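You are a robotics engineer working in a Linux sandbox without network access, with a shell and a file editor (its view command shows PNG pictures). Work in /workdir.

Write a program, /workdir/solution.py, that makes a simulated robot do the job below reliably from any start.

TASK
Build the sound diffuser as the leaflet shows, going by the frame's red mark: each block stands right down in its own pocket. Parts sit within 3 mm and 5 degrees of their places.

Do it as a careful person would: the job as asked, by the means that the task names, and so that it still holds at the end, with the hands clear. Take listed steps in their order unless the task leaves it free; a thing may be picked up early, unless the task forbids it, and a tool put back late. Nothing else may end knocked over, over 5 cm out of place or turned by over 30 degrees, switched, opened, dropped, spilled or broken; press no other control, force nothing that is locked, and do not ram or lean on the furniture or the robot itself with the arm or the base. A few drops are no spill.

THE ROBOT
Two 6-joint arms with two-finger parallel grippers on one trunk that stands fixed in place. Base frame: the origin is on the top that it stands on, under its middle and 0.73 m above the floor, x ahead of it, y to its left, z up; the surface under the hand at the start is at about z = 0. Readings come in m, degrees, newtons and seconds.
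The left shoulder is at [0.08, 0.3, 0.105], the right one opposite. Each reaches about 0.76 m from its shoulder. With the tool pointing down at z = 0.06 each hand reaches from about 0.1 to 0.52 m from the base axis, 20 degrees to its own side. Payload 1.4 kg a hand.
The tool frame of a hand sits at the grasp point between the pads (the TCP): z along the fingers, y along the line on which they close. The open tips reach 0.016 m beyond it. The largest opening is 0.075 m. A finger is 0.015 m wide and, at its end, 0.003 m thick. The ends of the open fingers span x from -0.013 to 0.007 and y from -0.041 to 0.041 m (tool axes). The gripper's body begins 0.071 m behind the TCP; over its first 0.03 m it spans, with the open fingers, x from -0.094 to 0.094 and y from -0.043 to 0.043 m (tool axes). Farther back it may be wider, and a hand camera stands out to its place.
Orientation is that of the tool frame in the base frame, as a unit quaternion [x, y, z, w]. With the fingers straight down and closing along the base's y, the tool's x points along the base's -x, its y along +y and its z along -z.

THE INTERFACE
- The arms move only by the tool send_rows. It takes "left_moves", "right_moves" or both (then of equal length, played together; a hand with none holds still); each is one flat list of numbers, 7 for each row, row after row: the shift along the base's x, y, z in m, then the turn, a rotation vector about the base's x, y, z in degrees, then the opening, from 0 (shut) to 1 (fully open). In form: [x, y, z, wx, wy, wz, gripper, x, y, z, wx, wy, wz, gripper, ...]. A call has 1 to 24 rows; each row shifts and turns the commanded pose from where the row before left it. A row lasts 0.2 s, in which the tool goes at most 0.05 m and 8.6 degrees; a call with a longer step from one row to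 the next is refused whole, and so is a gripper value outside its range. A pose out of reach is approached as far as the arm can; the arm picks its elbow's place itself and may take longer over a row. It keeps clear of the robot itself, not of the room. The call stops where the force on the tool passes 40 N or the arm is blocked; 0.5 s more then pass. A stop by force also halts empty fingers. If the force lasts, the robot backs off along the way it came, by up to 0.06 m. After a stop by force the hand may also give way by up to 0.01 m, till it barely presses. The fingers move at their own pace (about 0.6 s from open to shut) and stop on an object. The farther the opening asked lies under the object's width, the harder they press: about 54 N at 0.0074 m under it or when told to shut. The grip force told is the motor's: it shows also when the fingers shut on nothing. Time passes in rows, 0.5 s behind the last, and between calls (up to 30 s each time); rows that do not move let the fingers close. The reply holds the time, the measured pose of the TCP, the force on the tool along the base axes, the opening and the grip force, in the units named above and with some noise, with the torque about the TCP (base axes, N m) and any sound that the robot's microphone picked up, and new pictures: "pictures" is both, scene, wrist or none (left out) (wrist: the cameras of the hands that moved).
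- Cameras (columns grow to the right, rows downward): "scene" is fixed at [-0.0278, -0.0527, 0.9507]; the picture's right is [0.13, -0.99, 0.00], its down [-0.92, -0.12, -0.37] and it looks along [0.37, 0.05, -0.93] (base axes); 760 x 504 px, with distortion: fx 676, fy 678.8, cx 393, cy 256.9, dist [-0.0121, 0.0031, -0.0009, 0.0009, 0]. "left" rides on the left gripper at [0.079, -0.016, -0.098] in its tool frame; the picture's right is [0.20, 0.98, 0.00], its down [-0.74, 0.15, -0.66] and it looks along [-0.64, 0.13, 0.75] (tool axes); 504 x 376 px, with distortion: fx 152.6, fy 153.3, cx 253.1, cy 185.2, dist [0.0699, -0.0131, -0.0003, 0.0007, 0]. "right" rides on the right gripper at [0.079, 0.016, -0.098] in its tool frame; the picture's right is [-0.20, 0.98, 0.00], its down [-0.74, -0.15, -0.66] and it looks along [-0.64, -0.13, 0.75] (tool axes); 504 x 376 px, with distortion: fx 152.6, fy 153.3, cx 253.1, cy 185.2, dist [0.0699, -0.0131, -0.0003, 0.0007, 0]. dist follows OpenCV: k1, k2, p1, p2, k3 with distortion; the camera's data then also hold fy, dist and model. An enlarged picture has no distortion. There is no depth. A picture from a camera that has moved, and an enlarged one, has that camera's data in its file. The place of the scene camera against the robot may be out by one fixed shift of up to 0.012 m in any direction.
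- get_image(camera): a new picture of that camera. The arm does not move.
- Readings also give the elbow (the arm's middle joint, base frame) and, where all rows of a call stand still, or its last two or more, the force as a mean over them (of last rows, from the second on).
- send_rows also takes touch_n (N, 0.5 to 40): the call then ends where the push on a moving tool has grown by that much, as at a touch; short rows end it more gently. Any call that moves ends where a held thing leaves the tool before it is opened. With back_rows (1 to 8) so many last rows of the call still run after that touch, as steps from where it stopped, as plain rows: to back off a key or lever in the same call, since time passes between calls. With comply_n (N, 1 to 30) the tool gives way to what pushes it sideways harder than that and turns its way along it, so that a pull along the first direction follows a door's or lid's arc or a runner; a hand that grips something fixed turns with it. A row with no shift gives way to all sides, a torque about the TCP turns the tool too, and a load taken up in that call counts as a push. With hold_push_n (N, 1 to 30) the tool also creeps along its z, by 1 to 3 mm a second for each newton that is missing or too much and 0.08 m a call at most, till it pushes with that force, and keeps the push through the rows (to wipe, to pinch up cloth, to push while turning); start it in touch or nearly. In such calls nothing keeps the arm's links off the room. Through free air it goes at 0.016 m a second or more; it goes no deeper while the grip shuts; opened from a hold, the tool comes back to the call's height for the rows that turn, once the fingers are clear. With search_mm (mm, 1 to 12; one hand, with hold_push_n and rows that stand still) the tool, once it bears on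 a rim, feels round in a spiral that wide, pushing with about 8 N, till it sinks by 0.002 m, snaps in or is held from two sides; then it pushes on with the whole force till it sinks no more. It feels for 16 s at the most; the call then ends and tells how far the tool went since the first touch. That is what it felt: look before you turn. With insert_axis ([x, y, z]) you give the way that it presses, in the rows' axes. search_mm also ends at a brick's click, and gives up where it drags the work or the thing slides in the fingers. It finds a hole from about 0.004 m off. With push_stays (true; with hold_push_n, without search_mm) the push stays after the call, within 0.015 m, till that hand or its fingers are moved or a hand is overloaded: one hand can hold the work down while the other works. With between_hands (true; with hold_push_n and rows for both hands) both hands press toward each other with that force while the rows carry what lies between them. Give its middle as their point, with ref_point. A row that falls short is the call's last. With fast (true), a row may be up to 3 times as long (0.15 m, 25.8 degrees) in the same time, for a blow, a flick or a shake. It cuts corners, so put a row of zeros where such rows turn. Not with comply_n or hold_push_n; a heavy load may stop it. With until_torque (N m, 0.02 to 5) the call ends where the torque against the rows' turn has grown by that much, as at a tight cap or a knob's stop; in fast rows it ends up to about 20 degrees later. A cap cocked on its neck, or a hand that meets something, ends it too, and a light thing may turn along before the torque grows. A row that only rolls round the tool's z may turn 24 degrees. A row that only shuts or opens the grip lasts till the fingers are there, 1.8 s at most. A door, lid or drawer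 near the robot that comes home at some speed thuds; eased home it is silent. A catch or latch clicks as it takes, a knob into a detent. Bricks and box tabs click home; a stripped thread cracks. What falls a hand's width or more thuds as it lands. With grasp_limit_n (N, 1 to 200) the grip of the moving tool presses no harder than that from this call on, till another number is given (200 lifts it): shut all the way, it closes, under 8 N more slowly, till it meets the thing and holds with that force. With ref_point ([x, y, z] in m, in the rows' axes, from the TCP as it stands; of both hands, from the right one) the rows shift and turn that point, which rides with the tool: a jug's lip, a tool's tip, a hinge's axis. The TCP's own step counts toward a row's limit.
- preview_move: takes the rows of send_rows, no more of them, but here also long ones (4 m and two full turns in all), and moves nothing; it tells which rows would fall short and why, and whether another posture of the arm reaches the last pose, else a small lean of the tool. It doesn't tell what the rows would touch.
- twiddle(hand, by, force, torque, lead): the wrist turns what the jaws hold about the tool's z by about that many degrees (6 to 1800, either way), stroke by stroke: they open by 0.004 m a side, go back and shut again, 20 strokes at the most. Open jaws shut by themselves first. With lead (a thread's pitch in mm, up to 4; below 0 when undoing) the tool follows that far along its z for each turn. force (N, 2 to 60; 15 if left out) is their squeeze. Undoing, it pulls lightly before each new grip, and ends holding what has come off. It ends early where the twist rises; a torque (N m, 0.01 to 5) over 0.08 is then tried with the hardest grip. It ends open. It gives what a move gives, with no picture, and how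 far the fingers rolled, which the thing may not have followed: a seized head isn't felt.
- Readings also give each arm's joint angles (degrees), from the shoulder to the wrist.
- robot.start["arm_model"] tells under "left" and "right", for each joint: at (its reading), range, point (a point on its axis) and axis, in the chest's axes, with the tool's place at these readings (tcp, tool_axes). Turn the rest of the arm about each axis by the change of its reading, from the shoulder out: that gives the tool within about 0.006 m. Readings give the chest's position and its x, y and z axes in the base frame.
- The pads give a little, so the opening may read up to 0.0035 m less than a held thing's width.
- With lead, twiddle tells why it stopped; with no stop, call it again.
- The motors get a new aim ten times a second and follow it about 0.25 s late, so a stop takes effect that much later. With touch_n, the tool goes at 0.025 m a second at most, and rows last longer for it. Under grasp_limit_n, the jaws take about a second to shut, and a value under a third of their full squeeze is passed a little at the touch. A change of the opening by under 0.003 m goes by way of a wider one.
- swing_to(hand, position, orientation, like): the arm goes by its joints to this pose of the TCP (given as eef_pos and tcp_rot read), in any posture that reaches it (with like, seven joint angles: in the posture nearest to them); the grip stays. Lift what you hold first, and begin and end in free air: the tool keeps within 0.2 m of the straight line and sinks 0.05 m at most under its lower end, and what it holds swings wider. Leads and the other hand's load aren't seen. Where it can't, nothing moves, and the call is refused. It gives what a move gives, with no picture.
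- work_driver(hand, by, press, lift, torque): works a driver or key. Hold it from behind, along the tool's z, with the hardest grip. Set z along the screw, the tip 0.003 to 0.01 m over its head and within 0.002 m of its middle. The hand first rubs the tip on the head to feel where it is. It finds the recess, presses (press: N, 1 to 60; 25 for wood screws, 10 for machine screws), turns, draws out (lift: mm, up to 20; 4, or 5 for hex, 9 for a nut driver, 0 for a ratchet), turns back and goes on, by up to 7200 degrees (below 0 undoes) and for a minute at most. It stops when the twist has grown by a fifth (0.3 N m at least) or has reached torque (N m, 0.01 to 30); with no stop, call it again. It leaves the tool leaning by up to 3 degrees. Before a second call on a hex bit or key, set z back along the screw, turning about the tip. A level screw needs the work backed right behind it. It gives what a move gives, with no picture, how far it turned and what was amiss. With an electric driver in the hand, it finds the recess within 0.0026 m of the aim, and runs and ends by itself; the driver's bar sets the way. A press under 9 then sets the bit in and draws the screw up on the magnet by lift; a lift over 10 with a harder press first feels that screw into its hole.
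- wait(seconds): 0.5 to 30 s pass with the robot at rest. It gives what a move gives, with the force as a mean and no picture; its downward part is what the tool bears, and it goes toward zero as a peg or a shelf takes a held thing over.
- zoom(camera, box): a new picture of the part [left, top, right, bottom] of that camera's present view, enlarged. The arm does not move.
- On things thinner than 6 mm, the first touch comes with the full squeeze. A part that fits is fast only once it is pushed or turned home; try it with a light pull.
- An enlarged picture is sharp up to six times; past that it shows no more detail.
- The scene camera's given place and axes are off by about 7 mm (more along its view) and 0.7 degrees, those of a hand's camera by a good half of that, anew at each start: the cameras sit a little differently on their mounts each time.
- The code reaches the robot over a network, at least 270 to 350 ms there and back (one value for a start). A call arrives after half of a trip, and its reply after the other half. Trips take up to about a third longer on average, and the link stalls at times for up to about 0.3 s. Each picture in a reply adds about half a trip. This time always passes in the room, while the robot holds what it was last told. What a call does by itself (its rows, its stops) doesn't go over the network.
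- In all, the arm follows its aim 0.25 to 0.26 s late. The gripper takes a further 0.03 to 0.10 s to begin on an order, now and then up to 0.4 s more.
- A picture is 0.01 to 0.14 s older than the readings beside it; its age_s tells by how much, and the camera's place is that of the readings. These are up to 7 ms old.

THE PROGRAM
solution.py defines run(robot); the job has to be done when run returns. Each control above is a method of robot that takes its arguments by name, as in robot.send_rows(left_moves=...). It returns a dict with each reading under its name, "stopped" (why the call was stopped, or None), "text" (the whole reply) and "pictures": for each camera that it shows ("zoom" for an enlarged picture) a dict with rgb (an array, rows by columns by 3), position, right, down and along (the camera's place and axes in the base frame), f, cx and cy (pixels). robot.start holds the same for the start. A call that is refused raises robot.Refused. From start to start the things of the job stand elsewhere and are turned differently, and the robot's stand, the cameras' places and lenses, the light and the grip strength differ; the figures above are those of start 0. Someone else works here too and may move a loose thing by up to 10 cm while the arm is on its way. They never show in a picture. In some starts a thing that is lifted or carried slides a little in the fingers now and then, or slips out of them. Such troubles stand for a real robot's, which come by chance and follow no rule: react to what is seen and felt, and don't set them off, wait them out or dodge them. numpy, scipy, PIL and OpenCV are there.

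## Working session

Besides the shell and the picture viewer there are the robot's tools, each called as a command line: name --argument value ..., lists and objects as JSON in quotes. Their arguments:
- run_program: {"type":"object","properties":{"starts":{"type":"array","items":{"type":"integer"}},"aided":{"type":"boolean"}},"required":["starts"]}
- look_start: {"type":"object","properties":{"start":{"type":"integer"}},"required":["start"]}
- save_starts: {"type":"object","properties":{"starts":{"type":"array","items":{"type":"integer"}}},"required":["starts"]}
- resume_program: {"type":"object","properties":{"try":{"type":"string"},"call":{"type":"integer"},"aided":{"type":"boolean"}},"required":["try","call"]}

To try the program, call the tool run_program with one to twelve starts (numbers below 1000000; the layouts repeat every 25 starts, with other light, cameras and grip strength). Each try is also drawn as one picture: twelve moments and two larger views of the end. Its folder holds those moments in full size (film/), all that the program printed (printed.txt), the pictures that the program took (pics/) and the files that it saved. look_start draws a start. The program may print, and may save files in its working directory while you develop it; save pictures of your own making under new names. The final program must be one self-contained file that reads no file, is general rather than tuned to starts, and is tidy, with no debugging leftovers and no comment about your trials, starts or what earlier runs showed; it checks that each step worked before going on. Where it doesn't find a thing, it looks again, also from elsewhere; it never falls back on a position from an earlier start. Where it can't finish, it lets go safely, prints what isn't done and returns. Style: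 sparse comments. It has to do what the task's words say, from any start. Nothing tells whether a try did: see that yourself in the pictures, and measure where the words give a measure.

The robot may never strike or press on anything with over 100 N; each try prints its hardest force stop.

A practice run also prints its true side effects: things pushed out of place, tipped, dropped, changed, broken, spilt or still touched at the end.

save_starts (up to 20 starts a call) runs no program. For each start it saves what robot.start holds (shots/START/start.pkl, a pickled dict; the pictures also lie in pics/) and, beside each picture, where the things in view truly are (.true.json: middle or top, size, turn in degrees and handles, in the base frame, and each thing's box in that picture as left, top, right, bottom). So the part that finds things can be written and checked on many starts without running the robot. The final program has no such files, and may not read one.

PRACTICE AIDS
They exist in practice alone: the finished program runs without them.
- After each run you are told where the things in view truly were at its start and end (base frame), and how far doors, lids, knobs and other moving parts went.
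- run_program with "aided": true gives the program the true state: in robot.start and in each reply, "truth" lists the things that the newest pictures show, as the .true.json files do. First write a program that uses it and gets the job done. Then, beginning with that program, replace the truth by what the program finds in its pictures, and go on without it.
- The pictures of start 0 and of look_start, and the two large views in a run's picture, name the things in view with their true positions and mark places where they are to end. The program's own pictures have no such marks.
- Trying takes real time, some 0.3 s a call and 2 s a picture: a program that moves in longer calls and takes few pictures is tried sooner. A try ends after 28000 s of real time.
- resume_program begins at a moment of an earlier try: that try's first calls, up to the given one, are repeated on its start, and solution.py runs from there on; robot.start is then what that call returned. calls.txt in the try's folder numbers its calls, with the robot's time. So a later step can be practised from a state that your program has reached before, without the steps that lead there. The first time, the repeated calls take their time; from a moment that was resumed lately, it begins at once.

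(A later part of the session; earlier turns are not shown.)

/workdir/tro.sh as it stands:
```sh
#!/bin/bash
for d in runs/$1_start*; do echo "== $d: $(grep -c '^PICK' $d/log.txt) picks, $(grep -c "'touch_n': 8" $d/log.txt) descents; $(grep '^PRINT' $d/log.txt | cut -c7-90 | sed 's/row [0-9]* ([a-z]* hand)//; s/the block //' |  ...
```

run_program --starts '[88,93,95,96,98,92,99,79,80,82,83,113]' --aided true

```text
start 88: the program ran to its end; ended at 716 s after 425 calls; force stops 0; side effects: none; picture: runs/021_start88/film.png
truly, at the start (base frame, m): diffuser frame middle [0.309, 0.047, 0.016], turned -93.0 degrees; short block middle [0.239, -0.123, 0.015], turned -79.0 degrees; short block middle [0.127, 0.13, 0.015], turned -118.0 degrees; short block middle [0.449, 0.278, 0.015], turned -115.0 degrees; short block middle [0.376, 0.214, 0.015], turned -90.0 degrees; medium block middle [0.391, -0.145, 0.028], turned -79.0 degrees; medium block middle [0.318, -0.133, 0.028], turned -103.0 degrees; medium block middle [0.181, 0.308, 0.028], turned 14.0 degrees; medium block middle [0.262, -0.205, 0.028], turned -115.0 degrees; long block middle [0.471, -0.146, 0.04], turned -102.0 degrees; long block middle [0.314, 0.199, 0.04], turned -89.0 degrees; long block middle [0.317, 0.282, 0.04], turned 76.0 degrees; long block middle [0.387, -0.212, 0.04], turned -94.0 degrees; extra long block middle [0.431, -0.275, 0.053], turned -87.0 degrees; extra long block middle [0.126, -0.161, 0.053], turned -102.0 degrees; extra long block middle [0.466, 0.19, 0.053], turned -19.0 degrees
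truly, at the end (base frame, m): diffuser frame middle [0.309, 0.047, 0.016], turned -93.0 degrees; short block middle [0.238, 0.027, 0.033], turned -93.0 degrees; short block middle [0.329, -0.024, 0.033], turned -93.0 degrees; short block middle [0.29, 0.118, 0.033], turned 177.0 degrees; short block middle [0.38, 0.067, 0.033], turned -93.0 degrees; medium block middle [0.243, 0.12, 0.046], turned -3.0 degrees; medium block middle [0.376, -0.026, 0.046], turned -93.0 degrees; medium block middle [0.285, 0.024, 0.046], turned -93.0 degrees; medium block middle [0.334, 0.069, 0.046], turned -93.0 degrees; long block middle [0.24, 0.073, 0.058], turned -93.0 degrees; long block middle [0.331, 0.022, 0.058], turned -93.0 degrees; long block middle [0.283, -0.022, 0.058], turned -3.0 degrees; long block middle [0.383, 0.113, 0.058], turned -3.0 degrees; extra long block middle [0.378, 0.02, 0.071], turned -3.0 degrees; extra long block middle [0.236, -0.02, 0.071], turned -92.0 degrees; extra long block middle [0.336, 0.116, 0.071], turned -3.0 degrees
seated 16 calls 425 sim 715.4 real 1170 cpu 80 troubles ['short block: a block is not where it was']

start 93: the program ran to its end; ended at 736 s after 481 calls; force stops 0; side effects: none; picture: runs/021_start93/film.png
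truly, at the start (base frame, m): diffuser frame middle [0.301, -0.374, 0.016], turned -87.0 degrees; short block middle [0.164, -0.557, 0.015], turned -109.0 degrees; short block middle [0.204, -0.22, 0.015], turned -97.0 degrees; short block middle [0.456, -0.118, 0.015], turned -90.0 degrees; short block middle [0.44, -0.21, 0.015], turned 66.0 degrees; medium block middle [0.384, -0.541, 0.028], turned -92.0 degrees; medium block middle [0.289, -0.528, 0.028], turned -106.0 degrees; medium block middle [0.122, -0.128, 0.028], turned -119.0 degrees; medium block middle [0.305, -0.62, 0.028], turned -106.0 degrees; long block middle [0.474, -0.401, 0.04], turned -75.0 degrees; long block middle [0.306, -0.211, 0.04], turned -76.0 degrees; long block middle [0.295, -0.1, 0.04], turned -108.0 degrees; long block middle [0.395, -0.62, 0.04], turned -152.0 degrees; extra long block middle [0.479, -0.653, 0.053], turned -82.0 degrees; extra long block middle [0.083, -0.464, 0.053], turned 50.0 degrees; extra long block middle [0.467, -0.299, 0.053], turned 24.0 degrees
truly, at the end (base frame, m): diffuser frame middle [0.301, -0.374, 0.016], turned -87.0 degrees; short block middle [0.328, -0.443, 0.033], turned -88.0 degrees; short block middle [0.232, -0.4, 0.033], turned -178.0 degrees; short block middle [0.371, -0.347, 0.033], turned -87.0 degrees; short block middle [0.274, -0.305, 0.033], turned 93.0 degrees; medium block middle [0.279, -0.398, 0.046], turned -87.0 degrees; medium block middle [0.374, -0.44, 0.046], turned -87.0 degrees; medium block middle [0.324, -0.35, 0.046], turned -177.0 degrees; medium block middle [0.228, -0.307, 0.046], turned -87.0 degrees; long block middle [0.281, -0.445, 0.058], turned -87.0 degrees; long block middle [0.23, -0.354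, 0.058], turned -87.0 degrees; long block middle [0.368, -0.301, 0.058], turned -177.0 degrees; long block middle [0.326, -0.396, 0.058], turned -88.0 degrees; extra long block middle [0.277, -0.351, 0.071], turned 2.0 degrees; extra long block middle [0.234, -0.447, 0.071], turned 93.0 degrees; extra long block middle [0.373, -0.394, 0.071], turned 2.0 degrees
seated 16 calls 481 sim 735.5 real 1226 cpu 89 troubles ['long block: the block is not seen in the hand', 'long block: the block is not seen in the hand', 'long block: the block is not seen in the hand', 'long block: the block is not seen in the hand', 'long block: the block is not seen in the hand']

start 95: the program ran to its end; ended at 607 s after 381 calls; force stops 0; side effects: none; picture: runs/021_start95/film.png
truly, at the start (base frame, m): diffuser frame middle [0.28, -0.369, 0.016], turned -102.0 degrees; short block middle [0.083, -0.529, 0.015], turned -18.0 degrees; short block middle [0.164, -0.2, 0.015], turned -87.0 degrees; short block middle [0.381, -0.057, 0.015], turned -98.0 degrees; short block middle [0.452, -0.275, 0.015], turned -94.0 degrees; medium block middle [0.376, -0.55, 0.028], turned -80.0 degrees; medium block middle [0.301, -0.553, 0.028], turned -84.0 degrees; medium block middle [0.202, -0.131, 0.028], turned -36.0 degrees; medium block middle [0.256, -0.655, 0.028], turned -112.0 degrees; long block middle [0.446, -0.477, 0.04], turned -91.0 degrees; long block middle [0.309, -0.199, 0.04], turned -97.0 degrees; long block middle [0.302, -0.109, 0.04], turned -93.0 degrees; long block middle [0.369, -0.687, 0.04], turned 137.0 degrees; extra long block middle [0.468, -0.621, 0.053], turned -91.0 degrees; extra long block middle [0.176, -0.617, 0.053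], turned -120.0 degrees; extra long block middle [0.456, -0.203, 0.053], turned -111.0 degrees
truly, at the end (base frame, m): diffuser frame middle [0.28, -0.369, 0.016], turned -102.0 degrees; short block middle [0.271, -0.295, 0.033], turned 78.0 degrees; short block middle [0.288, -0.443, 0.033], turned 168.0 degrees; short block middle [0.354, -0.361, 0.033], turned -102.0 degrees; short block middle [0.206, -0.378, 0.033], turned -101.0 degrees; medium block middle [0.308, -0.351, 0.046], turned -12.0 degrees; medium block middle [0.226, -0.287, 0.046], turned -12.0 degrees; medium block middle [0.334, -0.453, 0.046], turned -102.0 degrees; medium block middle [0.252, -0.388, 0.046], turned -102.0 degrees; long block middle [0.363, -0.315, 0.058], turned -102.0 degrees; long block middle [0.216, -0.332, 0.058], turned -102.0 degrees; long block middle [0.242, -0.433, 0.058], turned 168.0 degrees; long block middle [0.298, -0.397, 0.058], turned 168.0 degrees; extra long block middle [0.317, -0.306, 0.071], turned -102.0 degrees; extra long block middle [0.197, -0.423, 0.071], turned -102.0 degrees; extra long block middle [0.261, -0.342, 0.071], turned -102.0 degrees
seated 16 calls 381 sim 606.9 real 1025 cpu 71 troubles []

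start 96: the program ran to its end; ended at 813 s after 473 calls; force stops 0; side effects: none; picture: runs/021_start96/film.png
truly, at the start (base frame, m): diffuser frame middle [0.314, -0.053, 0.016], turned -92.0 degrees; short block middle [0.069, -0.111, 0.015], turned 11.0 degrees; short block middle [0.151, -0.009, 0.015], turned -117.0 degrees; short block middle [0.521, 0.197, 0.015], turned 96.0 degrees; short block middle [0.474, 0.004, 0.015], turned -93.0 degrees; medium block middle [0.37, -0.255, 0.028], turned -116.0 degrees; medium block middle [0.284, -0.222, 0.028], turned -85.0 degrees; medium block middle [0.12, 0.089, 0.028], turned -144.0 degrees; medium block middle [0.287, -0.302, 0.028], turned -61.0 degrees; long block middle [0.441, -0.206, 0.04], turned -79.0 degrees; long block middle [0.313, 0.108, 0.04], turned -83.0 degrees; long block middle [0.3, 0.172, 0.04], turned -98.0 degrees; long block middle [0.394, -0.338, 0.04], turned 79.0 degrees; extra long block middle [0.459, -0.299, 0.053], turned -98.0 degrees; extra long block middle [0.217, -0.315, 0.053], turned -75.0 degrees; extra long block middle [0.473, 0.074, 0.053], turned 38.0 degrees
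truly, at the end (base frame, m): diffuser frame middle [0.314, -0.053, 0.016], turned -92.0 degrees; short block middle [0.385, -0.033, 0.033], turned -3.0 degrees; short block middle [0.294, 0.018, 0.033], turned 178.0 degrees; short block middle [0.244, -0.074, 0.033], turned -3.0 degrees; short block middle [0.336, -0.125, 0.033], turned -92.0 degrees; medium block middle [0.291, -0.076, 0.046], turned -92.0 degrees; medium block middle [0.382, -0.126, 0.046], turned -92.0 degrees; medium block middle [0.339, -0.031, 0.046], turned -92.0 degrees; medium block middle [0.247, 0.02, 0.046], turned -92.0 degrees; long block middle [0.245, -0.028, 0.058], turned -2.0 degrees; long block middle [0.387, 0.014, 0.058], turned -92.0 degrees; long block middle [0.337, -0.078, 0.058], turned -92.0 degrees; long block middle [0.289, -0.123, 0.058], turned 178.0 degrees; extra long block middle [0.384, -0.079, 0.071], turned -92.0 degrees; extra long block middle [0.292, -0.03, 0.071], turned -2.0 degrees; extra long block middle [0.242, -0.121, 0.071], turned -2.0 degrees
seated 16 calls 473 sim 812.5 real 1294 cpu 100 troubles ['short block: a block is not where it was', 'short block: the block is not made out']

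start 98: the program ran to its end; ended at 697 s after 416 calls; force stops 0; side effects: none; picture: runs/021_start98/film.png
truly, at the start (base frame, m): diffuser frame middle [0.278, -0.309, 0.016], turned -93.0 degrees; short block middle [0.069, -0.474, 0.015], turned -65.0 degrees; short block middle [0.16, -0.107, 0.015], turned -111.0 degrees; short block middle [0.375, -0.072, 0.015], turned -77.0 degrees; short block middle [0.328, -0.155, 0.015], turned -91.0 degrees; medium block middle [0.321, -0.464, 0.028], turned -100.0 degrees; medium block middle [0.188, -0.469, 0.028], turned -80.0 degrees; medium block middle [0.069, -0.095, 0.028], turned -35.0 degrees; medium block middle [0.244, -0.594, 0.028], turned -100.0 degrees; long block middle [0.408, -0.462, 0.04], turned -85.0 degrees; long block middle [0.246, -0.157, 0.04], turned -80.0 degrees; long block middle [0.212, -0.039, 0.04], turned -101.0 degrees; long block middle [0.311, -0.57, 0.04], turned -87.0 degrees; extra long block middle [0.45, -0.553, 0.053], turned -104.0 degrees; extra long block middle [0.172, -0.6, 0.053], turned -76.0 degrees; extra long block middle [0.396, -0.147, 0.053], turned 19.0 degrees
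truly, at the end (base frame, m): diffuser frame middle [0.278, -0.309, 0.016], turned -93.0 degrees; short block middle [0.207, -0.329, 0.033], turned -3.0 degrees; short block middle [0.298, -0.38, 0.033], turned 177.0 degrees; short block middle [0.258, -0.238, 0.033], turned -93.0 degrees; short block middle [0.349, -0.289, 0.033], turned -93.0 degrees; medium block middle [0.254, -0.331, 0.046], turned -93.0 degrees; medium block middle [0.212, -0.236, 0.046], turned -3.0 degrees; medium block middle [0.345, -0.383, 0.046], turned 177.0 degrees; medium block middle [0.303, -0.287, 0.046], turned -93.0 degrees; long block middle [0.3, -0.334, 0.058], turned -93.0 degrees; long block middle [0.209, -0.282, 0.058], turned -93.0 degrees; long block middle [0.252, -0.378, 0.058], turned 177.0 degrees; long block middle [0.352, -0.242, 0.058], turned -3.0 degrees; extra long block middle [0.205, -0.376, 0.071], turned -93.0 degrees; extra long block middle [0.257, -0.285, 0.071], turned -3.0 degrees; extra long block middle [0.305, -0.24, 0.071], turned -3.0 degrees
seated 16 calls 416 sim 696.3 real 1133 cpu 82 troubles []

start 92: the program ran to its end; ended at 721 s after 433 calls; force stops 0; side effects: none; picture: runs/021_start92/film.png
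truly, at the start (base frame, m): diffuser frame middle [0.319, -0.066, 0.016], turned -90.0 degrees; short block middle [0.215, -0.217, 0.015], turned 22.0 degrees; short block middle [0.154, -0.021, 0.015], turned -85.0 degrees; short block middle [0.491, 0.193, 0.015], turned -92.0 degrees; short block middle [0.368, 0.088, 0.015], turned -89.0 degrees; medium block middle [0.463, -0.142, 0.028], turned -98.0 degrees; medium block middle [0.164, -0.142, 0.028], turned -120.0 degrees; medium block middle [0.118, 0.154, 0.028], turned -55.0 degrees; medium block middle [0.301, -0.223, 0.028], turned -79.0 degrees; long block middle [0.471, -0.27, 0.04], turned -90.0 degrees; long block middle [0.294, 0.102, 0.04], turned -105.0 degrees; long block middle [0.304, 0.192, 0.04], turned -102.0 degrees; long block middle [0.375, -0.303, 0.04], turned -103.0 degrees; extra long block middle [0.428, -0.375, 0.053], turned -86.0 degrees; extra long block middle [0.217, -0.325, 0.053], turned -76.0 degrees; extra long block middle [0.448, 0.084, 0.053], turned -140.0 degrees
truly, at the end (base frame, m): diffuser frame middle [0.319, -0.066, 0.016], turned -90.0 degrees; short block middle [0.39, -0.043, 0.033], turned 0.0 degrees; short block middle [0.249, -0.089, 0.033], turned -89.0 degrees; short block middle [0.297, 0.004, 0.033], turned -90.0 degrees; short block middle [0.342, -0.136, 0.033], turned -90.0 degrees; medium block middle [0.343, -0.043, 0.046], turned -91.0 degrees; medium block middle [0.25, 0.005, 0.046], turned -90.0 degrees; medium block middle [0.389, -0.136, 0.046], turned 180.0 degrees; medium block middle [0.295, -0.089, 0.046], turned -90.0 degrees; long block middle [0.249, -0.043, 0.058], turned 0.0 degrees; long block middle [0.343, -0.09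, 0.058], turned -90.0 degrees; long block middle [0.296, -0.136, 0.058], turned 180.0 degrees; long block middle [0.389, 0.003, 0.058], turned -90.0 degrees; extra long block middle [0.249, -0.136, 0.071], turned 0.0 degrees; extra long block middle [0.389, -0.09, 0.071], turned -1.0 degrees; extra long block middle [0.296, -0.043, 0.071], turned 180.0 degrees
seated 16 calls 433 sim 721.3 real 1207 cpu 92 troubles ['long block: stopped in row 12 (right hand): the held t']

start 99: the program ran to its end; ended at 674 s after 411 calls; force stops 0; side effects: none; picture: runs/021_start99/film.png
truly, at the start (base frame, m): diffuser frame middle [0.324, -0.073, 0.016], turned -91.0 degrees; short block middle [0.168, -0.086, 0.015], turned -52.0 degrees; short block middle [0.122, 0.039, 0.015], turned -164.0 degrees; short block middle [0.556, 0.169, 0.015], turned 145.0 degrees; short block middle [0.398, 0.104, 0.015], turned -71.0 degrees; medium block middle [0.369, -0.242, 0.028], turned -113.0 degrees; medium block middle [0.267, -0.236, 0.028], turned -123.0 degrees; medium block middle [0.112, 0.127, 0.028], turned -68.0 degrees; medium block middle [0.291, -0.337, 0.028], turned -103.0 degrees; long block middle [0.439, -0.234, 0.04], turned -16.0 degrees; long block middle [0.303, 0.09, 0.04], turned -76.0 degrees; long block middle [0.271, 0.176, 0.04], turned -97.0 degrees; long block middle [0.37, -0.31, 0.04], turned -88.0 degrees; extra long block middle [0.45, -0.358, 0.053], turned -101.0 degrees; extra long block middle [0.199, -0.315, 0.053], turned -117.0 degrees; extra long block middle [0.47, 0.108, 0.053], turned -83.0 degrees
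truly, at the end (base frame, m): diffuser frame middle [0.324, -0.073, 0.016], turned -91.0 degrees; short block middle [0.395, -0.051, 0.033], turned -91.0 degrees; short block middle [0.302, -0.003, 0.033], turned 179.0 degrees; short block middle [0.254, -0.095, 0.033], turned 89.0 degrees; short block middle [0.346, -0.144, 0.033], turned -92.0 degrees; medium block middle [0.3, -0.096, 0.046], turned -91.0 degrees; medium block middle [0.348, -0.051, 0.046], turned -91.0 degrees; medium block middle [0.256, -0.001, 0.046], turned -91.0 degrees; medium block middle [0.393, -0.145, 0.046], turned -91.0 degrees; long block middle [0.299, -0.143, 0.058], turned -1.0 degrees; long block middle [0.396, -0.005, 0.058], turned -91.0 degrees; long block middle [0.347, -0.097, 0.058], turned -91.0 degrees; long block middle [0.254, -0.049, 0.058], turned -1.0 degrees; extra long block middle [0.253, -0.142, 0.071], turned -91.0 degrees; extra long block middle [0.394, -0.098, 0.071], turned -91.0 degrees; extra long block middle [0.301, -0.049, 0.071], turned -91.0 degrees
seated 16 calls 411 sim 673.5 real 1121 cpu 85 troubles ['short block: it has slid in the fingers']

start 79: the program ran to its end; ended at 737 s after 431 calls; force stops 0; side effects: none; picture: runs/021_start79/film.png
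truly, at the start (base frame, m): diffuser frame middle [0.323, -0.07, 0.016], turned -90.0 degrees; short block middle [0.168, -0.228, 0.015], turned -81.0 degrees; short block middle [0.107, 0.029, 0.015], turned -116.0 degrees; short block middle [0.496, 0.184, 0.015], turned -98.0 degrees; short block middle [0.387, 0.088, 0.015], turned -85.0 degrees; medium block middle [0.366, -0.234, 0.028], turned -93.0 degrees; medium block middle [0.256, -0.227, 0.028], turned -76.0 degrees; medium block middle [0.105, 0.118, 0.028], turned -90.0 degrees; medium block middle [0.274, -0.303, 0.028], turned -45.0 degrees; long block middle [0.444, -0.258, 0.04], turned 158.0 degrees; long block middle [0.31, 0.107, 0.04], turned -85.0 degrees; long block middle [0.281, 0.193, 0.04], turned -99.0 degrees; long block middle [0.388, -0.385, 0.04], turned 138.0 degrees; extra long block middle [0.467, -0.335, 0.053], turned -94.0 degrees; extra long block middle [0.172, -0.332, 0.053], turned -84.0 degrees; extra long block middle [0.458, 0.08, 0.053], turned 142.0 degrees
truly, at the end (base frame, m): diffuser frame middle [0.323, -0.07, 0.016], turned -90.0 degrees; short block middle [0.393, -0.047, 0.033], turned -90.0 degrees; short block middle [0.299, 0.0, 0.033], turned -90.0 degrees; short block middle [0.253, -0.093, 0.033], turned 179.0 degrees; short block middle [0.346, -0.14, 0.033], turned -179.0 degrees; medium block middle [0.393, -0.14, 0.046], turned -90.0 degrees; medium block middle [0.3, -0.093, 0.046], turned -90.0 degrees; medium block middle [0.253, 0.001, 0.046], turned -90.0 degrees; medium block middle [0.347, -0.047, 0.046], turned 0.0 degrees; long block middle [0.253, -0.046, 0.058], turned 180.0 degrees; long block middle [0.393, 0.001, 0.058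], turned -90.0 degrees; long block middle [0.346, -0.094, 0.058], turned -90.0 degrees; long block middle [0.299, -0.14, 0.058], turned 180.0 degrees; extra long block middle [0.393, -0.093, 0.071], turned -90.0 degrees; extra long block middle [0.253, -0.14, 0.071], turned 0.0 degrees; extra long block middle [0.299, -0.047, 0.071], turned 179.0 degrees
seated 16 calls 431 sim 737.0 real 1205 cpu 92 troubles ['medium block: a block is not where it was']

start 80: the program ran to its end; ended at 753 s after 440 calls; force stops 0; side effects: none; picture: runs/021_start80/film.png
truly, at the start (base frame, m): diffuser frame middle [0.322, 0.035, 0.016], turned -89.0 degrees; short block middle [0.112, -0.081, 0.015], turned -104.0 degrees; short block middle [0.166, 0.098, 0.015], turned -10.0 degrees; short block middle [0.449, 0.298, 0.015], turned 163.0 degrees; short block middle [0.39, 0.211, 0.015], turned -73.0 degrees; medium block middle [0.378, -0.161, 0.028], turned -77.0 degrees; medium block middle [0.305, -0.118, 0.028], turned -97.0 degrees; medium block middle [0.184, 0.312, 0.028], turned -167.0 degrees; medium block middle [0.253, -0.255, 0.028], turned -104.0 degrees; long block middle [0.466, -0.158, 0.04], turned 49.0 degrees; long block middle [0.315, 0.213, 0.04], turned -89.0 degrees; long block middle [0.289, 0.299, 0.04], turned -116.0 degrees; long block middle [0.4, -0.241, 0.04], turned -155.0 degrees; extra long block middle [0.473, -0.231, 0.053], turned -59.0 degrees; extra long block middle [0.152, -0.194, 0.053], turned -95.0 degrees; extra long block middle [0.475, 0.158, 0.053], turned -30.0 degrees
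truly, at the end (base frame, m): diffuser frame middle [0.322, 0.035, 0.016], turned -89.0 degrees; short block middle [0.347, -0.034, 0.033], turned -179.0 degrees; short block middle [0.253, 0.011, 0.033], turned 1.0 degrees; short block middle [0.298, 0.105, 0.033], turned 91.0 degrees; short block middle [0.392, 0.06, 0.033], turned -88.0 degrees; medium block middle [0.251, 0.104, 0.046], turned 1.0 degrees; medium block middle [0.394, -0.034, 0.046], turned -89.0 degrees; medium block middle [0.3, 0.011, 0.046], turned 91.0 degrees; medium block middle [0.345, 0.059, 0.046], turned -89.0 degrees; long block middle [0.391, 0.106, 0.058], turned -179.0 degrees; long block middle [0.346, 0.012, 0.058], turned -89.0 degrees; long block middle [0.3, -0.035, 0.058], turned -179.0 degrees; long block middle [0.252, 0.058, 0.058], turned -89.0 degrees; extra long block middle [0.393, 0.013, 0.071], turned 1.0 degrees; extra long block middle [0.254, -0.036, 0.071], turned -89.0 degrees; extra long block middle [0.345, 0.106, 0.071], turned 1.0 degrees
seated 16 calls 440 sim 753.1 real 1207 cpu 88 troubles ['short block: a block is not where it was']

start 82: the program ran to its end; ended at 737 s after 442 calls; force stops 0; side effects: none; picture: runs/021_start82/film.png
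truly, at the start (base frame, m): diffuser frame middle [0.335, 0.029, 0.016], turned -88.0 degrees; short block middle [0.174, -0.022, 0.015], turned 136.0 degrees; short block middle [0.263, 0.223, 0.015], turned -80.0 degrees; short block middle [0.518, 0.302, 0.015], turned -178.0 degrees; short block middle [0.368, 0.231, 0.015], turned -78.0 degrees; medium block middle [0.394, -0.162, 0.028], turned -60.0 degrees; medium block middle [0.294, -0.141, 0.028], turned -127.0 degrees; medium block middle [0.19, 0.311, 0.028], turned 110.0 degrees; medium block middle [0.306, -0.228, 0.028], turned -94.0 degrees; long block middle [0.468, -0.115, 0.04], turned -94.0 degrees; long block middle [0.175, 0.112, 0.04], turned -86.0 degrees; long block middle [0.312, 0.31, 0.04], turned 27.0 degrees; long block middle [0.379, -0.277, 0.04], turned -166.0 degrees; extra long block middle [0.478, -0.252, 0.053], turned -96.0 degrees; extra long block middle [0.204, -0.222, 0.053], turned -89.0 degrees; extra long block middle [0.457, 0.204, 0.053], turned -68.0 degrees
truly, at the end (base frame, m): diffuser frame middle [0.335, 0.029, 0.016], turned -88.0 degrees; short block middle [0.31, 0.098, 0.033], turned -178.0 degrees; short block middle [0.405, 0.055, 0.033], turned -88.0 degrees; short block middle [0.266, 0.003, 0.033], turned 91.0 degrees; short block middle [0.361, -0.041, 0.033], turned -88.0 degrees; medium block middle [0.263, 0.097, 0.046], turned 2.0 degrees; medium block middle [0.408, -0.039, 0.046], turned -89.0 degrees; medium block middle [0.313, 0.005, 0.046], turned 2.0 degrees; medium block middle [0.358, 0.053, 0.046], turned -88.0 degrees; long block middle [0.314, -0.042, 0.058], turned -88.0 degrees; long block middle [0.264, 0.05, 0.058],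 turned -88.0 degrees; long block middle [0.403, 0.101, 0.058], turned 2.0 degrees; long block middle [0.36, 0.006, 0.058], turned -88.0 degrees; extra long block middle [0.311, 0.051, 0.071], turned -88.0 degrees; extra long block middle [0.407, 0.008, 0.071], turned -88.0 degrees; extra long block middle [0.356, 0.1, 0.071], turned -88.0 degrees
seated 16 calls 442 sim 737.3 real 1241 cpu 95 troubles []

start 83: the program ran to its end; ended at 819 s after 471 calls; force stops 0; side effects: none; picture: runs/021_start83/film.png
truly, at the start (base frame, m): diffuser frame middle [0.322, -0.058, 0.016], turned -91.0 degrees; short block middle [0.09, -0.101, 0.015], turned 86.0 degrees; short block middle [0.211, 0.097, 0.015], turned -115.0 degrees; short block middle [0.454, 0.197, 0.015], turned 11.0 degrees; short block middle [0.353, 0.09, 0.015], turned -78.0 degrees; medium block middle [0.374, -0.213, 0.028], turned -105.0 degrees; medium block middle [0.299, -0.201, 0.028], turned -88.0 degrees; medium block middle [0.132, 0.184, 0.028], turned 128.0 degrees; medium block middle [0.345, -0.28, 0.028], turned -101.0 degrees; long block middle [0.457, -0.225, 0.04], turned 74.0 degrees; long block middle [0.289, 0.086, 0.04], turned -89.0 degrees; long block middle [0.303, 0.202, 0.04], turned -80.0 degrees; long block middle [0.378, -0.358, 0.04], turned -128.0 degrees; extra long block middle [0.477, -0.308, 0.053], turned -51.0 degrees; extra long block middle [0.215, -0.353, 0.053], turned -120.0 degrees; extra long block middle [0.448, 0.099, 0.053], turned -84.0 degrees
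truly, at the end (base frame, m): diffuser frame middle [0.322, -0.058, 0.016], turned -91.0 degrees; short block middle [0.301, 0.012, 0.033], turned 89.0 degrees; short block middle [0.394, -0.037, 0.033], turned 179.0 degrees; short block middle [0.251, -0.08, 0.033], turned -91.0 degrees; short block middle [0.344, -0.129, 0.033], turned 179.0 degrees; medium block middle [0.346, -0.036, 0.046], turned -92.0 degrees; medium block middle [0.254, 0.013, 0.046], turned -1.0 degrees; medium block middle [0.299, -0.082, 0.046], turned 88.0 degrees; medium block middle [0.391, -0.13, 0.046], turned -91.0 degrees; long block middle [0.253, -0.033, 0.058], turned 89.0 degrees; long block middle [0.394, 0.01, 0.058], turned 178.0 degrees; long block middle [0.345, -0.082, 0.058], turned -90.0 degrees; long block middle [0.297, -0.128, 0.058], turned -92.0 degrees; extra long block middle [0.392, -0.083, 0.071], turned -1.0 degrees; extra long block middle [0.25, -0.127, 0.071], turned -91.0 degrees; extra long block middle [0.3, -0.035, 0.071], turned -92.0 degrees
seated 16 calls 471 sim 819.0 real 1328 cpu 125 troubles ['short block: the frame was not where it had been', 'medium block: stopped in row 8 (right hand): the held ']

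start 113: the program ran to its end; ended at 749 s after 445 calls; force stops 0; side effects: none; picture: runs/021_start113/film.png
truly, at the start (base frame, m): diffuser frame middle [0.309, 0.047, 0.016], turned -93.0 degrees; short block middle [0.127, 0.13, 0.015], turned -118.0 degrees; short block middle [0.449, 0.278, 0.015], turned -115.0 degrees; short block middle [0.376, 0.214, 0.015], turned -90.0 degrees; medium block middle [0.391, -0.145, 0.028], turned -79.0 degrees; medium block middle [0.318, -0.133, 0.028], turned -103.0 degrees; medium block middle [0.181, 0.308, 0.028], turned 14.0 degrees; medium block middle [0.262, -0.205, 0.028], turned -115.0 degrees; long block middle [0.471, -0.146, 0.04], turned -102.0 degrees; long block middle [0.314, 0.199, 0.04], turned -89.0 degrees; long block middle [0.317, 0.282, 0.04], turned 76.0 degrees; long block middle [0.387, -0.212, 0.04], turned -94.0 degrees; extra long block middle [0.431, -0.275, 0.053], turned -87.0 degrees; extra long block middle [0.126, -0.161, 0.053], turned -102.0 degrees; extra long block middle [0.466, 0.19, 0.053], turned -19.0 degrees; extra long block middle [0.382, 0.309, 0.053], turned -89.0 degrees
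truly, at the end (base frame, m): diffuser frame middle [0.309, 0.047, 0.016], turned -93.0 degrees; short block middle [0.238, 0.027, 0.033], turned -93.0 degrees; short block middle [0.33, -0.025, 0.033], turned -93.0 degrees; short block middle [0.289, 0.118, 0.033], turned 177.0 degrees; short block middle [0.381, 0.066, 0.033], turned -93.0 degrees; medium block middle [0.242, 0.12, 0.046], turned -3.0 degrees; medium block middle [0.376, -0.027, 0.046], turned -93.0 degrees; medium block middle [0.285, 0.024, 0.046], turned -93.0 degrees; medium block middle [0.334, 0.069, 0.046], turned -93.0 degrees; long block middle [0.332, 0.022, 0.058], turned 87.0 degrees; long block middle [0.383, 0.113, 0.058], turned -93.0 degrees; long block middle [0.282, -0.023, 0.058], turned -3.0 degrees; long block middle [0.241, 0.073, 0.058], turned -93.0 degrees; extra long block middle [0.378, 0.02, 0.071], turned -3.0 degrees; extra long block middle [0.236, -0.02, 0.071], turned -93.0 degrees; extra long block middle [0.336, 0.116, 0.071], turned -2.0 degrees
seated 16 calls 445 sim 748.9 real 1178 cpu 85 troubles ['long block: stopped in row 8 (right hand): the held th']
```

```bash
cd /workdir && ./tro.sh 021; grep -n -m1 -B14 -A70 "not seen in the hand" runs/021_start93/log.txt | cut -c1-200
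```

```text
== runs/021_start113: 18 picks, 17 descents; 1 long block: stopped in : the held thing left the tool; the command;1 All sixteen blocks stand in their pockets.;
== runs/021_start79: 17 picks, 18 descents; 1 medium block: a block is not where it was;1 All sixteen blocks stand in their pockets.;
== runs/021_start80: 17 picks, 19 descents; 1 short block: a block is not where it was;1 All sixteen blocks stand in their pockets.;
== runs/021_start82: 18 picks, 16 descents; 1 All sixteen blocks stand in their pockets.;
== runs/021_start83: 18 picks, 18 descents; 1 short block: the frame was not where it had been;1 medium block: stopped in : the held thing left the tool; the comma;1 All sixteen blocks stand in their pockets.;
== runs/021_start88: 17 picks, 17 descents; 1 short block: a block is not where it was;1 All sixteen blocks stand in their pockets.;
== runs/021_start92: 17 picks, 17 descents; 1 long block: stopped in : the held thing left the tool; the comman;1 All sixteen blocks stand in their pockets.;
== runs/021_start93: 18 picks, 22 descents; 5 long block: is not seen in the hand;1 long block: a block is not where it was;1 All sixteen blocks stand in their pockets.;
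== runs/021_start95: 16 picks, 16 descents; 1 All sixteen blocks stand in their pockets.;
== runs/021_start96: 20 picks, 17 descents; 1 short block: is not made out;1 short block: a block is not where it was;1 All sixteen blocks stand in their pockets.;
== runs/021_start98: 17 picks, 16 descents; 1 All sixteen blocks stand in their pockets.;
== runs/021_start99: 16 picks, 16 descents; 1 short block: it has slid in the fingers;1 All sixteen blocks stand in their pockets.;
339-    => foot [-0.42, 2.13, 65.41] tilt [0.1, -0.5] yaw 0.0 held [1.1, -0.3, 37.6]
340-  #208 t346 r 2 {'touch_n': 12}  tcp [283.0, -437.0, 158.0] miss [-0.9, 1.5, 0.1] F [-1.7, 0.9, -1.5] gap 0.0412 foot [-0.43, 1.66, 62.16] tilt [-0.3, -0.1] yaw 0.1
341-  #209 t348 r 4 {'touch_n': 12}  tcp [284.0, -440.0, 128.0] miss [-0.6, -1.0, 0.2] F [1.6, -0.6, -0.4] gap 0.0412 foot [-0.31, -1.1, 32.21] tilt [-0.3, 0.1] yaw -0.1
342-  #210 t349 r 2 {'touch_n': 12}  tcp [284.0, -439.0, 118.0] miss [0.2, 0.0, 0.5] F [-0.3, -0.8, 0.1] gap 0.0412 foot [-0.09, -0.03, 22.48] tilt [0.2, 0.1] yaw 0.1
343-  #211 look r f 361 drift [0.8, -0.5, 0.3]
344-      see b8 None 0.72/0.34 0.78/0.34 0.76/0.34 [0.0, 0.0, 0.0] [0.0, -0.0, -0.0]
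345-      see frame True 0.62/0.94 0.64/0.94 [0.7, 0.4, 1.4] [0.4, -0.1, 0.2]
346-      see b3 True 0.48/0.51 [-0.1, -0.0, -0.3] [0.1, 0.1, -0.0]
347-    => foot [0.15, -1.83, 22.37] tilt [0.3, 0.3] yaw -0.1 held [1.1, -0.3, 37.6]
348-  #212 t351 r 2 {'touch_n': 12}  tcp [283.0, -438.0, 113.0] miss [-1.4, 0.3, -1.6] F [0.7, 0.2, 0.2] gap 0.0412 foot [-1.95, 0.87, 17.33] tilt [0.4, -0.4] yaw -0.2
349-  #213 t352 r 2 {'touch_n': 12}  tcp [284.0, -439.0, 114.0] miss [0.2, -0.1, -0.8] F [0.3, 0.4, -1.2] gap 0.0412 foot [0.28, -0.03, 18.19] tilt [-0.1, -0.1] yaw -0.2
350-  #214 t354 r 3 {'touch_n': 8}  tcp [284.0, -439.0, 96.0] miss [-0.3, 0.0, 1.3] F [-0.2, -0.8, 1.0] gap 0.0412 foot [-0.11, -0.2, 0.31] tilt [-0.1, 0.2] yaw 0.1
351-  #215 look r f 370 drift [1.3, -1.0, 0.3]
352-      see b8 False 0.69/0.24 0.79/0.24 0.74/0.24 [0.0, -0.0, 0.0] [-0.0, -0.0, -0.0]
353:!! Trouble in sight_load the block is not seen in the hand
354-PRINT long block: the block is not seen in the hand
355-PLACE (3, 1) q [-19.0, -20.0, 127.0, 70.0, 10.0, 66.0] cost 0
356-  #217 t358 r 13   tcp [232.0, -347.0, 163.0] miss [-0.9, 0.4, -0.9] F [-0.2, 0.2, -0.5] gap 0.0412 foot [-0.93, 0.72, 67.11] tilt [-0.4, -0.0] yaw 0.1
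357-  #218 look r f 350 drift [1.1, -0.8, 0.2]
358-      see b8 True 0.82/0.51 [0.0, -0.1, -0.1] [0.1, -0.1, -0.0]
359-      see frame True 0.67/0.87 0.68/0.87 [0.2, -0.1, 0.7] [0.1, -0.1, 0.2]
360-    => foot [0.16, 0.19, 67.09] tilt [-0.7, 0.1] yaw -0.0 held [1.0, -0.3, 37.6]
361-  #219 t360 r 2 {'touch_n': 12}  tcp [233.0, -347.0, 159.0] miss [-0.9, 0.7, 1.3] F [0.7, -0.6, -0.1] gap 0.0412 foot [-0.9, 0.7, 63.35] tilt [0.0, 0.0] yaw 0.0
362-  #220 t362 r 4 {'touch_n': 12}  tcp [234.0, -347.0, 128.0] miss [-0.2, 1.1, 0.1] F [0.3, -0.2, -0.4] gap 0.0412 foot [-0.32, 1.27, 32.09] tilt [0.2, -0.1] yaw -0.1
363-  #221 t363 r 2 {'touch_n': 12}  tcp [234.0, -348.0, 118.0] miss [0.4, 0.0, 0.0] F [0.8, -0.5, 0.0] gap 0.0412 foot [0.15, 0.22, 22.0] tilt [0.2, -0.1] yaw -0.1
364-  #222 look r f 364 drift [1.0, -0.8, -0.0]
365-      see b8 None 0.75/0.36 0.80/0.36 0.80/0.36 [-0.0, 0.0, 0.0] [-0.0, 0.0, 0.0]
366-      see frame True 0.63/0.78 0.61/0.76 [-0.1, -1.1, 0.6] [0.0, -0.2, -0.1]
367-    => foot [1.31, -0.64, 22.0] tilt [0.2, -0.1] yaw 0.1 held [1.1, -0.3, 37.6]
368-  #223 t365 r 2 {'touch_n': 12}  tcp [233.0, -347.0, 115.0] miss [-1.0, 0.8, -0.1] F [0.9, -1.1, -0.6] gap 0.0412 foot [-0.91, 1.06, 18.93] tilt [-0.0, -0.1] yaw 0.2
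369-  #224 t366 r 2 {'touch_n': 12}  tcp [234.0, -347.0, 115.0] miss [-0.3, 0.3, -0.3] F [-2.1, -0.3, -0.7] gap 0.0412 foot [0.09, 0.4, 18.75] tilt [-0.3, -0.0] yaw 0.3
370-  #225 t368 r 3 {'touch_n': 8}  tcp [233.0, -348.0, 96.0] miss [-1.3, 0.0, 0.7] F [0.8, 0.6, 0.7] gap 0.0412 foot [-1.43, 0.44, -0.3] tilt [0.1, -0.3] yaw -0.3
371-  #226 look r f 372 drift [1.3, -0.7, 0.3]
372-      see b8 False 0.74/0.27 0.80/0.27 0.80/0.27 [-0.0, 0.0, 0.0] [-0.0, 0.0, 0.0]
373-!! Trouble in sight_load the block is not seen in the hand
374-PRINT long block: the block is not seen in the hand
375-PLACE (0, 0) q [-1.0, 9.0, 101.0, 71.0, 11.0, 84.0] cost 0
376-  #228 t372 r 15   tcp [369.0, -295.0, 163.0] miss [-0.6, -0.0, -1.0] F [-1.1, -0.4, -0.9] gap 0.0412 foot [-0.97, -0.12, 67.01] tilt [-0.7, 0.2] yaw -0.4
377-  #229 look r f 347 drift [1.1, -0.4, 0.2]
378-      see b8 True 0.76/0.64 [-0.0, 0.0, 0.0] [0.0, 0.0, -0.0]
379-      see frame True 0.59/0.84 0.60/0.84 [0.1, 0.1, 0.9] [0.1, 0.1, 0.1]
380-    => foot [0.26, -0.72, 67.45] tilt [-1.0, 0.1] yaw -0.3 held [1.1, -0.3, 37.6]
381-  #230 t375 r 2 {'touch_n': 12}  tcp [371.0, -294.0, 158.0] miss [-0.6, 0.7, 0.7] F [-3.7, -0.7, -2.6] gap 0.0412 foot [-0.45, 0.95, 62.65] tilt [-0.1, -0.2] yaw -0.1
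382-  #231 t377 r 4 {'touch_n': 12}  tcp [372.0, -295.0, 126.0] miss [0.1, -0.5, -2.1] F [1.2, 0.1, 0.3] gap 0.0412 foot [-0.1, -0.33, 29.89] tilt [0.2, -0.1] yaw -0.0
383-  #232 t378 r 2 {'touch_n': 12}  tcp [371.0, -295.0, 118.0] miss [-0.0, -0.1, -0.2] F [1.5, 0.9, -0.8] gap 0.0412 foot [-0.28, 0.01, 21.79] tilt [0.2, -0.1] yaw -0.0
384-  #233 look r f 362 drift [1.1, -0.2, 0.2]
385-      see b8 True 0.79/0.65 [0.0, 0.0, 0.0] [-0.0, -0.0, -0.0]
386-      see frame True 0.70/0.87 0.71/0.87 [-0.0, 0.0, 0.9] [-0.2, 0.2, 0.1]
387-    => foot [0.87, -0.38, 21.71] tilt [0.1, -0.0] yaw 0.1 held [1.1, -0.3, 37.6]
388-  #234 t380 r 2 {'touch_n': 12}  tcp [370.0, -295.0, 114.0] miss [-1.2, 0.3, -0.5] F [2.4, 0.2, -0.9] gap 0.0412 foot [-1.51, 0.5, 18.45] tilt [0.2, -0.1] yaw 0.0
389-  #235 t381 r 2 {'touch_n': 12}  tcp [370.0, -294.0, 115.0] miss [-1.3, 0.5, -0.2] F [0.2, -0.1, -2.1] gap 0.0412 foot [-1.49, 0.6, 18.76] tilt [0.2, -0.0] yaw 0.0
390-  #236 t382 r 2 {'touch_n': 12}  tcp [372.0, -295.0, 116.0] miss [0.7, 0.2, 1.2] F [2.5, -0.3, 0.2] gap 0.0412 foot [1.24, 0.1, 20.2] tilt [-0.4, 0.0] yaw 0.0
391-  #237 t383 r 2 {'touch_n': 12}  tcp [372.0, -295.0, 116.0] miss [0.7, -0.3, 0.7] F [0.1, -0.5, -0.1] gap 0.0412 foot [1.0, -0.61, 19.7] tilt [-0.2, 0.2] yaw 0.0
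392-  #238 t384 r 3 {'touch_n': 8}  tcp [371.0, -294.0, 96.0] miss [-0.7, 0.8, 1.0] F [1.8, 0.5, 0.0] gap 0.0412 foot [-0.38, 1.04, -0.04] tilt [-0.2, -0.1] yaw 0.2
393-  #239 look r f 375 drift [1.0, -0.9, 0.2]
394-      see b8 True 0.76/0.61 [-0.0, -0.0, 0.0] [0.0, 0.0, -0.0]
395-      see frame True 0.70/0.80 0.71/0.80 [0.3, -0.4, 0.9] [-0.2, 0.2, 0.2]
396-    => foot [0.47, -0.11, 0.17] tilt [-0.3, -0.0] yaw -0.1 held [1.0, -0.3, 37.6]
397-  #240 t387 r 3   tcp [370.0, -294.0, 96.0] miss [-1.1, 0.4, -0.2] F [-0.3, -0.6, -1.1] gap 0.0492 foot [-0.73, 0.66, -0.03] tilt [-0.3, -0.2] yaw -0.0
398-  #241 t389 r 7   tcp [371.0, -295.0, 145.0] miss [0.1, -0.2, -1.2] F [-1.1, -0.3, -0.4] gap 0.0492 
399-  #242 look r f 386 drift [1.3, -0.5, 0.3]
400-      see frame True 0.70/0.89 0.71/0.89 [-0.6, -0.8, 1.1] [-0.3, 0.2, 0.0]
401-      see b2 True 0.77/0.59 [-0.0, -0.1, -0.3] [-0.0, -0.1, -0.0]
402-SEATED b8 True [0.4, 0.5, -0.1] [0.0, -0.1]
403-PICK right b11 [478.0, -401.0, 40.0] lean 20 q [-11.0, 31.0, 75.0, 65.0, 18.0, 62.0] cost 0.2 cpu 57
404-  #245 t392 r 6   tcp [475.0, -394.0, 138.0] miss [-1.7, 0.3, 1.9] F [-1.4, 0.1, 0.1] gap 0.0552 
405-  #246 look r f 378 drift [0.9, -0.3, 0.3]
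406-      see frame True 0.65/0.84 0.68/0.84 [0.1, -0.7, 0.1] [-0.1, 0.0, 0.1]
407-  #247 t394 r 4   tcp [476.0, -393.0, 103.0] miss [-0.2, 1.2, -3.2] F [2.6, -1.1, 0.8] gap 0.0552 
408-  #248 look r f 522 drift [1.3, -0.6, -0.1]
409-      see frame None [0.0, 0.0, 0.0] [0.0, 0.0, 0.0]
410-  #249 t396 r 3 {'touch_n': 12}  tcp [475.0, -394.0, 86.0] miss [-1.1, 0.0, -0.4] F [5.5, -0.5, 1.0] gap 0.0552 
411-  #250 t398 r 2 {'touch_n': 12}  tcp [476.0, -395.0, 80.0] miss [0.0, -0.1, 3.7] F [-0.1, 0.2, 0.5] gap 0.0552 
412-  #251 t399 r 3   tcp [476.0, -394.0, 80.0] miss [0.2, 0.1, 0.0] F [1.3, -0.2, 1.2] gap 0.0412 
413-PLACE (2, 3) q [-28.0, -7.0, 117.0, 59.0, 17.0, 56.0] cost 0
414-  #252 t403 r 17   tcp [284.0, -437.0, 163.0] miss [-0.8, 0.1, -2.8] F [2.3, 0.2, 1.6] gap 0.0412 foot [-1.8, 1.58, 64.29] tilt [0.8, -0.4] yaw 0.0
415-  #253 look r f 307 drift [1.4, -0.3, 0.2]
416-      see b11 True 0.83/0.57 [-0.7, 1.2, -0.7] [0.8, 0.4, 0.0]
417-      see frame True 0.59/0.76 0.63/0.76 [-0.4, -0.9, 0.8] [0.2, 0.2, -0.1]
418-    => foot [-0.71, 2.4, 64.46] tilt [0.9, -0.6] yaw 0.1 held [8.7, -0.6, 39.9]
419-  #254 t405 r 2 {'touch_n': 12}  tcp [284.0, -438.0, 161.0] miss [-1.1, 0.7, -0.3] F [0.6, 1.1, 0.0] gap 0.0412 foot [-1.06, 1.04, 61.77] tilt [-0.0, -0.2] yaw 0.1
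420-  #255 t407 r 3 {'touch_n': 12}  tcp [285.0, -438.0, 132.0] miss [0.3, 0.1, 0.4] F [-0.2, -0.5, -1.3] gap 0.0412 foot [0.13, 0.4, 32.4] tilt [0.1, -0.2] yaw 0.0
421-  #256 t408 r 2 {'touch_n': 12}  tcp [285.0, -438.0, 121.0] miss [-0.1, 0.2, -0.2] F [0.4, 0.0, 0.7] gap 0.0412 foot [-0.24, 0.49, 21.8] tilt [0.1, -0.2] yaw 0.0
422-  #257 look r f 320 drift [1.0, -1.0, 0.3]
423-      see b11 None 0.79/0.38 [0.0, 0.0, 0.0] [0.0, -0.0, 0.0]
```

```bash
cd /workdir && grep -h "^FOUND" runs/021_start*/log.txt | grep -v "faint \[\]" | cut -c1-150; grep -n -B14 -A8 "PRINT.*not made out" runs/021_start96/log.txt | cut -c1-200
```

```text
FOUND 14 faint [[115.0, -159.0, 52.0], [116.0, -159.0, 52.0]] leaflets [[519.0, 45.0], [456.0, 542.0]]
FOUND 15 faint [[372.0, 313.0, 52.0]] leaflets [[519.0, 45.0], [456.0, 542.0]]
FOUND 14 faint [[383.0, -386.0, 40.0]] leaflets [[518.0, -83.0], [445.0, 450.0]]
FOUND 15 faint [[357.0, 178.0, 52.0]] leaflets [[518.0, -83.0], [445.0, 450.0]]
FOUND 15 faint [[357.0, 178.0, 52.0]] leaflets [[518.0, -83.0], [445.0, 450.0]]
FOUND 15 faint [[112.0, -85.0, 15.0]] leaflets [[531.0, 20.0], [470.0, 548.0]]
FOUND 15 faint [[111.0, -83.0, 15.0]] leaflets [[531.0, 20.0], [470.0, 548.0]]
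FOUND 14 faint [[302.0, -229.0, 28.0], [512.0, 303.0, 15.0]] leaflets [[512.0, 44.0], [457.0, 553.0]]
FOUND 15 faint [[512.0, 303.0, 15.0]] leaflets [[512.0, 44.0], [457.0, 553.0]]
FOUND 12 faint [[379.0, -360.0, 40.0], [217.0, -354.0, 52.0], [91.0, -102.0, 15.0], [458.0, 200.0, 15.0]] leaflets [[528.0, -46.0], [464.0, 456.0]]
FOUND 14 faint [[216.0, -355.0, 52.0], [459.0, 200.0, 15.0]] leaflets [[528.0, -46.0], [464.0, 456.0]]
FOUND 15 faint [[457.0, 199.0, 15.0]] leaflets [[528.0, -46.0], [464.0, 456.0]]
FOUND 15 faint [[339.0, -272.0, 28.0]] leaflets [[528.0, -46.0], [464.0, 456.0]]
FOUND 15 faint [[373.0, 308.0, 52.0]] leaflets [[518.0, 37.0], [454.0, 534.0]]
FOUND 12 faint [[112.0, 158.0, 28.0], [299.0, 196.0, 40.0], [440.0, 91.0, 52.0]] leaflets [[513.0, -66.0], [453.0, 453.0]]
FOUND 15 faint [[367.0, 160.0, 52.0]] leaflets [[513.0, -66.0], [453.0, 453.0]]
FOUND 15 faint [[367.0, 161.0, 52.0]] leaflets [[513.0, -66.0], [453.0, 453.0]]
FOUND 14 faint [[362.0, -131.0, 52.0]] leaflets [[527.0, -344.0], [462.0, 143.0]]
FOUND 15 faint [[363.0, -128.0, 52.0]] leaflets [[527.0, -344.0], [462.0, 143.0]]
FOUND 15 faint [[390.0, -129.0, 52.0]] leaflets [[519.0, -383.0]]
FOUND 14 faint [[222.0, -319.0, 52.0], [528.0, 191.0, 15.0]] leaflets [[526.0, -73.0], [472.0, 449.0]]
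FOUND 14 faint [[155.0, -597.0, 52.0], [357.0, -67.0, 15.0]] leaflets [[441.0, -270.0]]
FOUND 15 faint [[155.0, -598.0, 52.0]] leaflets [[441.0, -270.0]]
FOUND 15 faint [[153.0, -595.0, 52.0]] leaflets [[441.0, -270.0]]
FOUND 14 faint [[198.0, -315.0, 52.0], [555.0, 170.0, 15.0]] leaflets [[499.0, -159.0], [457.0, 455.0]]
FOUND 15 faint [[198.0, -317.0, 52.0]] leaflets [[499.0, -159.0], [457.0, 455.0]]
205-  #128 t261 l 2 {'touch_n': 7}  tcp [124.0, -24.0, 102.0] miss [0.4, -0.5, 4.3] F [-0.2, -1.1, 3.0] gap 0.0414 
206-  #129 t262 l 3   tcp [124.0, -24.0, 102.0] miss [0.0, 0.0, -0.1] F [-0.2, -0.6, 0.8] gap 0.0494 
207-  #130 t264 l 7   tcp [124.0, -24.0, 149.0] miss [0.0, 0.0, -3.1] F [0.4, 0.0, -1.5] gap 0.0494 
208-  #131 look l f 414 drift [0.2, -0.3, 0.0]
209-      see frame None [-0.0, 0.0, 0.0] [-0.0, -0.0, 0.0]
210-PICK left b0 [526.0, 191.0, 15.0] lean 10 q [-13.0, 52.0, 50.0, 77.0, 10.0, 66.0] cost 4.5 cpu 47
211-  #134 t271 l 18   tcp [525.0, 197.0, 99.0] miss [-1.2, 0.4, 2.5] F [-0.9, 0.6, -1.0] gap 0.0555 
212-  #135 look l f 324 drift [0.7, -0.1, 0.2]
213-      see frame None [-0.0, 0.0, 0.0] [-0.0, 0.0, 0.0]
214-  #136 t273 l 4   tcp [526.0, 197.0, 66.0] miss [0.0, -0.2, -0.5] F [2.4, -0.5, 0.8] gap 0.0555 
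215-  #137 look l f 654 drift [0.9, -0.1, -0.1]
216-      see frame None [0.0, 0.0, 0.0] [-0.0, -0.0, 0.0]
217-FORGET b0 [526.0, 191.0, 15.0]
218-!! Trouble in pick the block is not made out
219:PRINT short block: the block is not made out
220-  #138 t275 l 3   tcp [526.0, 197.0, 66.0] miss [-1.0, 0.1, -0.2] F [-0.1, 0.2, 0.4] gap 0.0555 
221-  #139 t278 l 8   tcp [527.0, 196.0, 122.0] miss [0.4, -0.8, -3.7] F [2.0, -0.9, -0.5] gap 0.0555 
222-SEARCH [0.52633386 0.1911851  0.01491543]
223-  #140 t281 l 13   tcp [504.0, 115.0, 263.0] miss [0.6, 1.4, -0.2] F [0.5, 0.3, -0.4] gap 0.0555 
224-  #141 look l f 414 drift [0.1, -1.2, 0.2]
225-      see frame None [0.0, 0.0, 0.0] [0.0, 0.0, 0.0]
226-  #142 t284 l 8   tcp [476.0, 225.0, 164.0] miss [-0.3, 0.1, 6.1] F [2.3, -0.9, 1.4] gap 0.0555 
227-  #143 look l f 322 drift [0.5, -0.6, 0.1]
```

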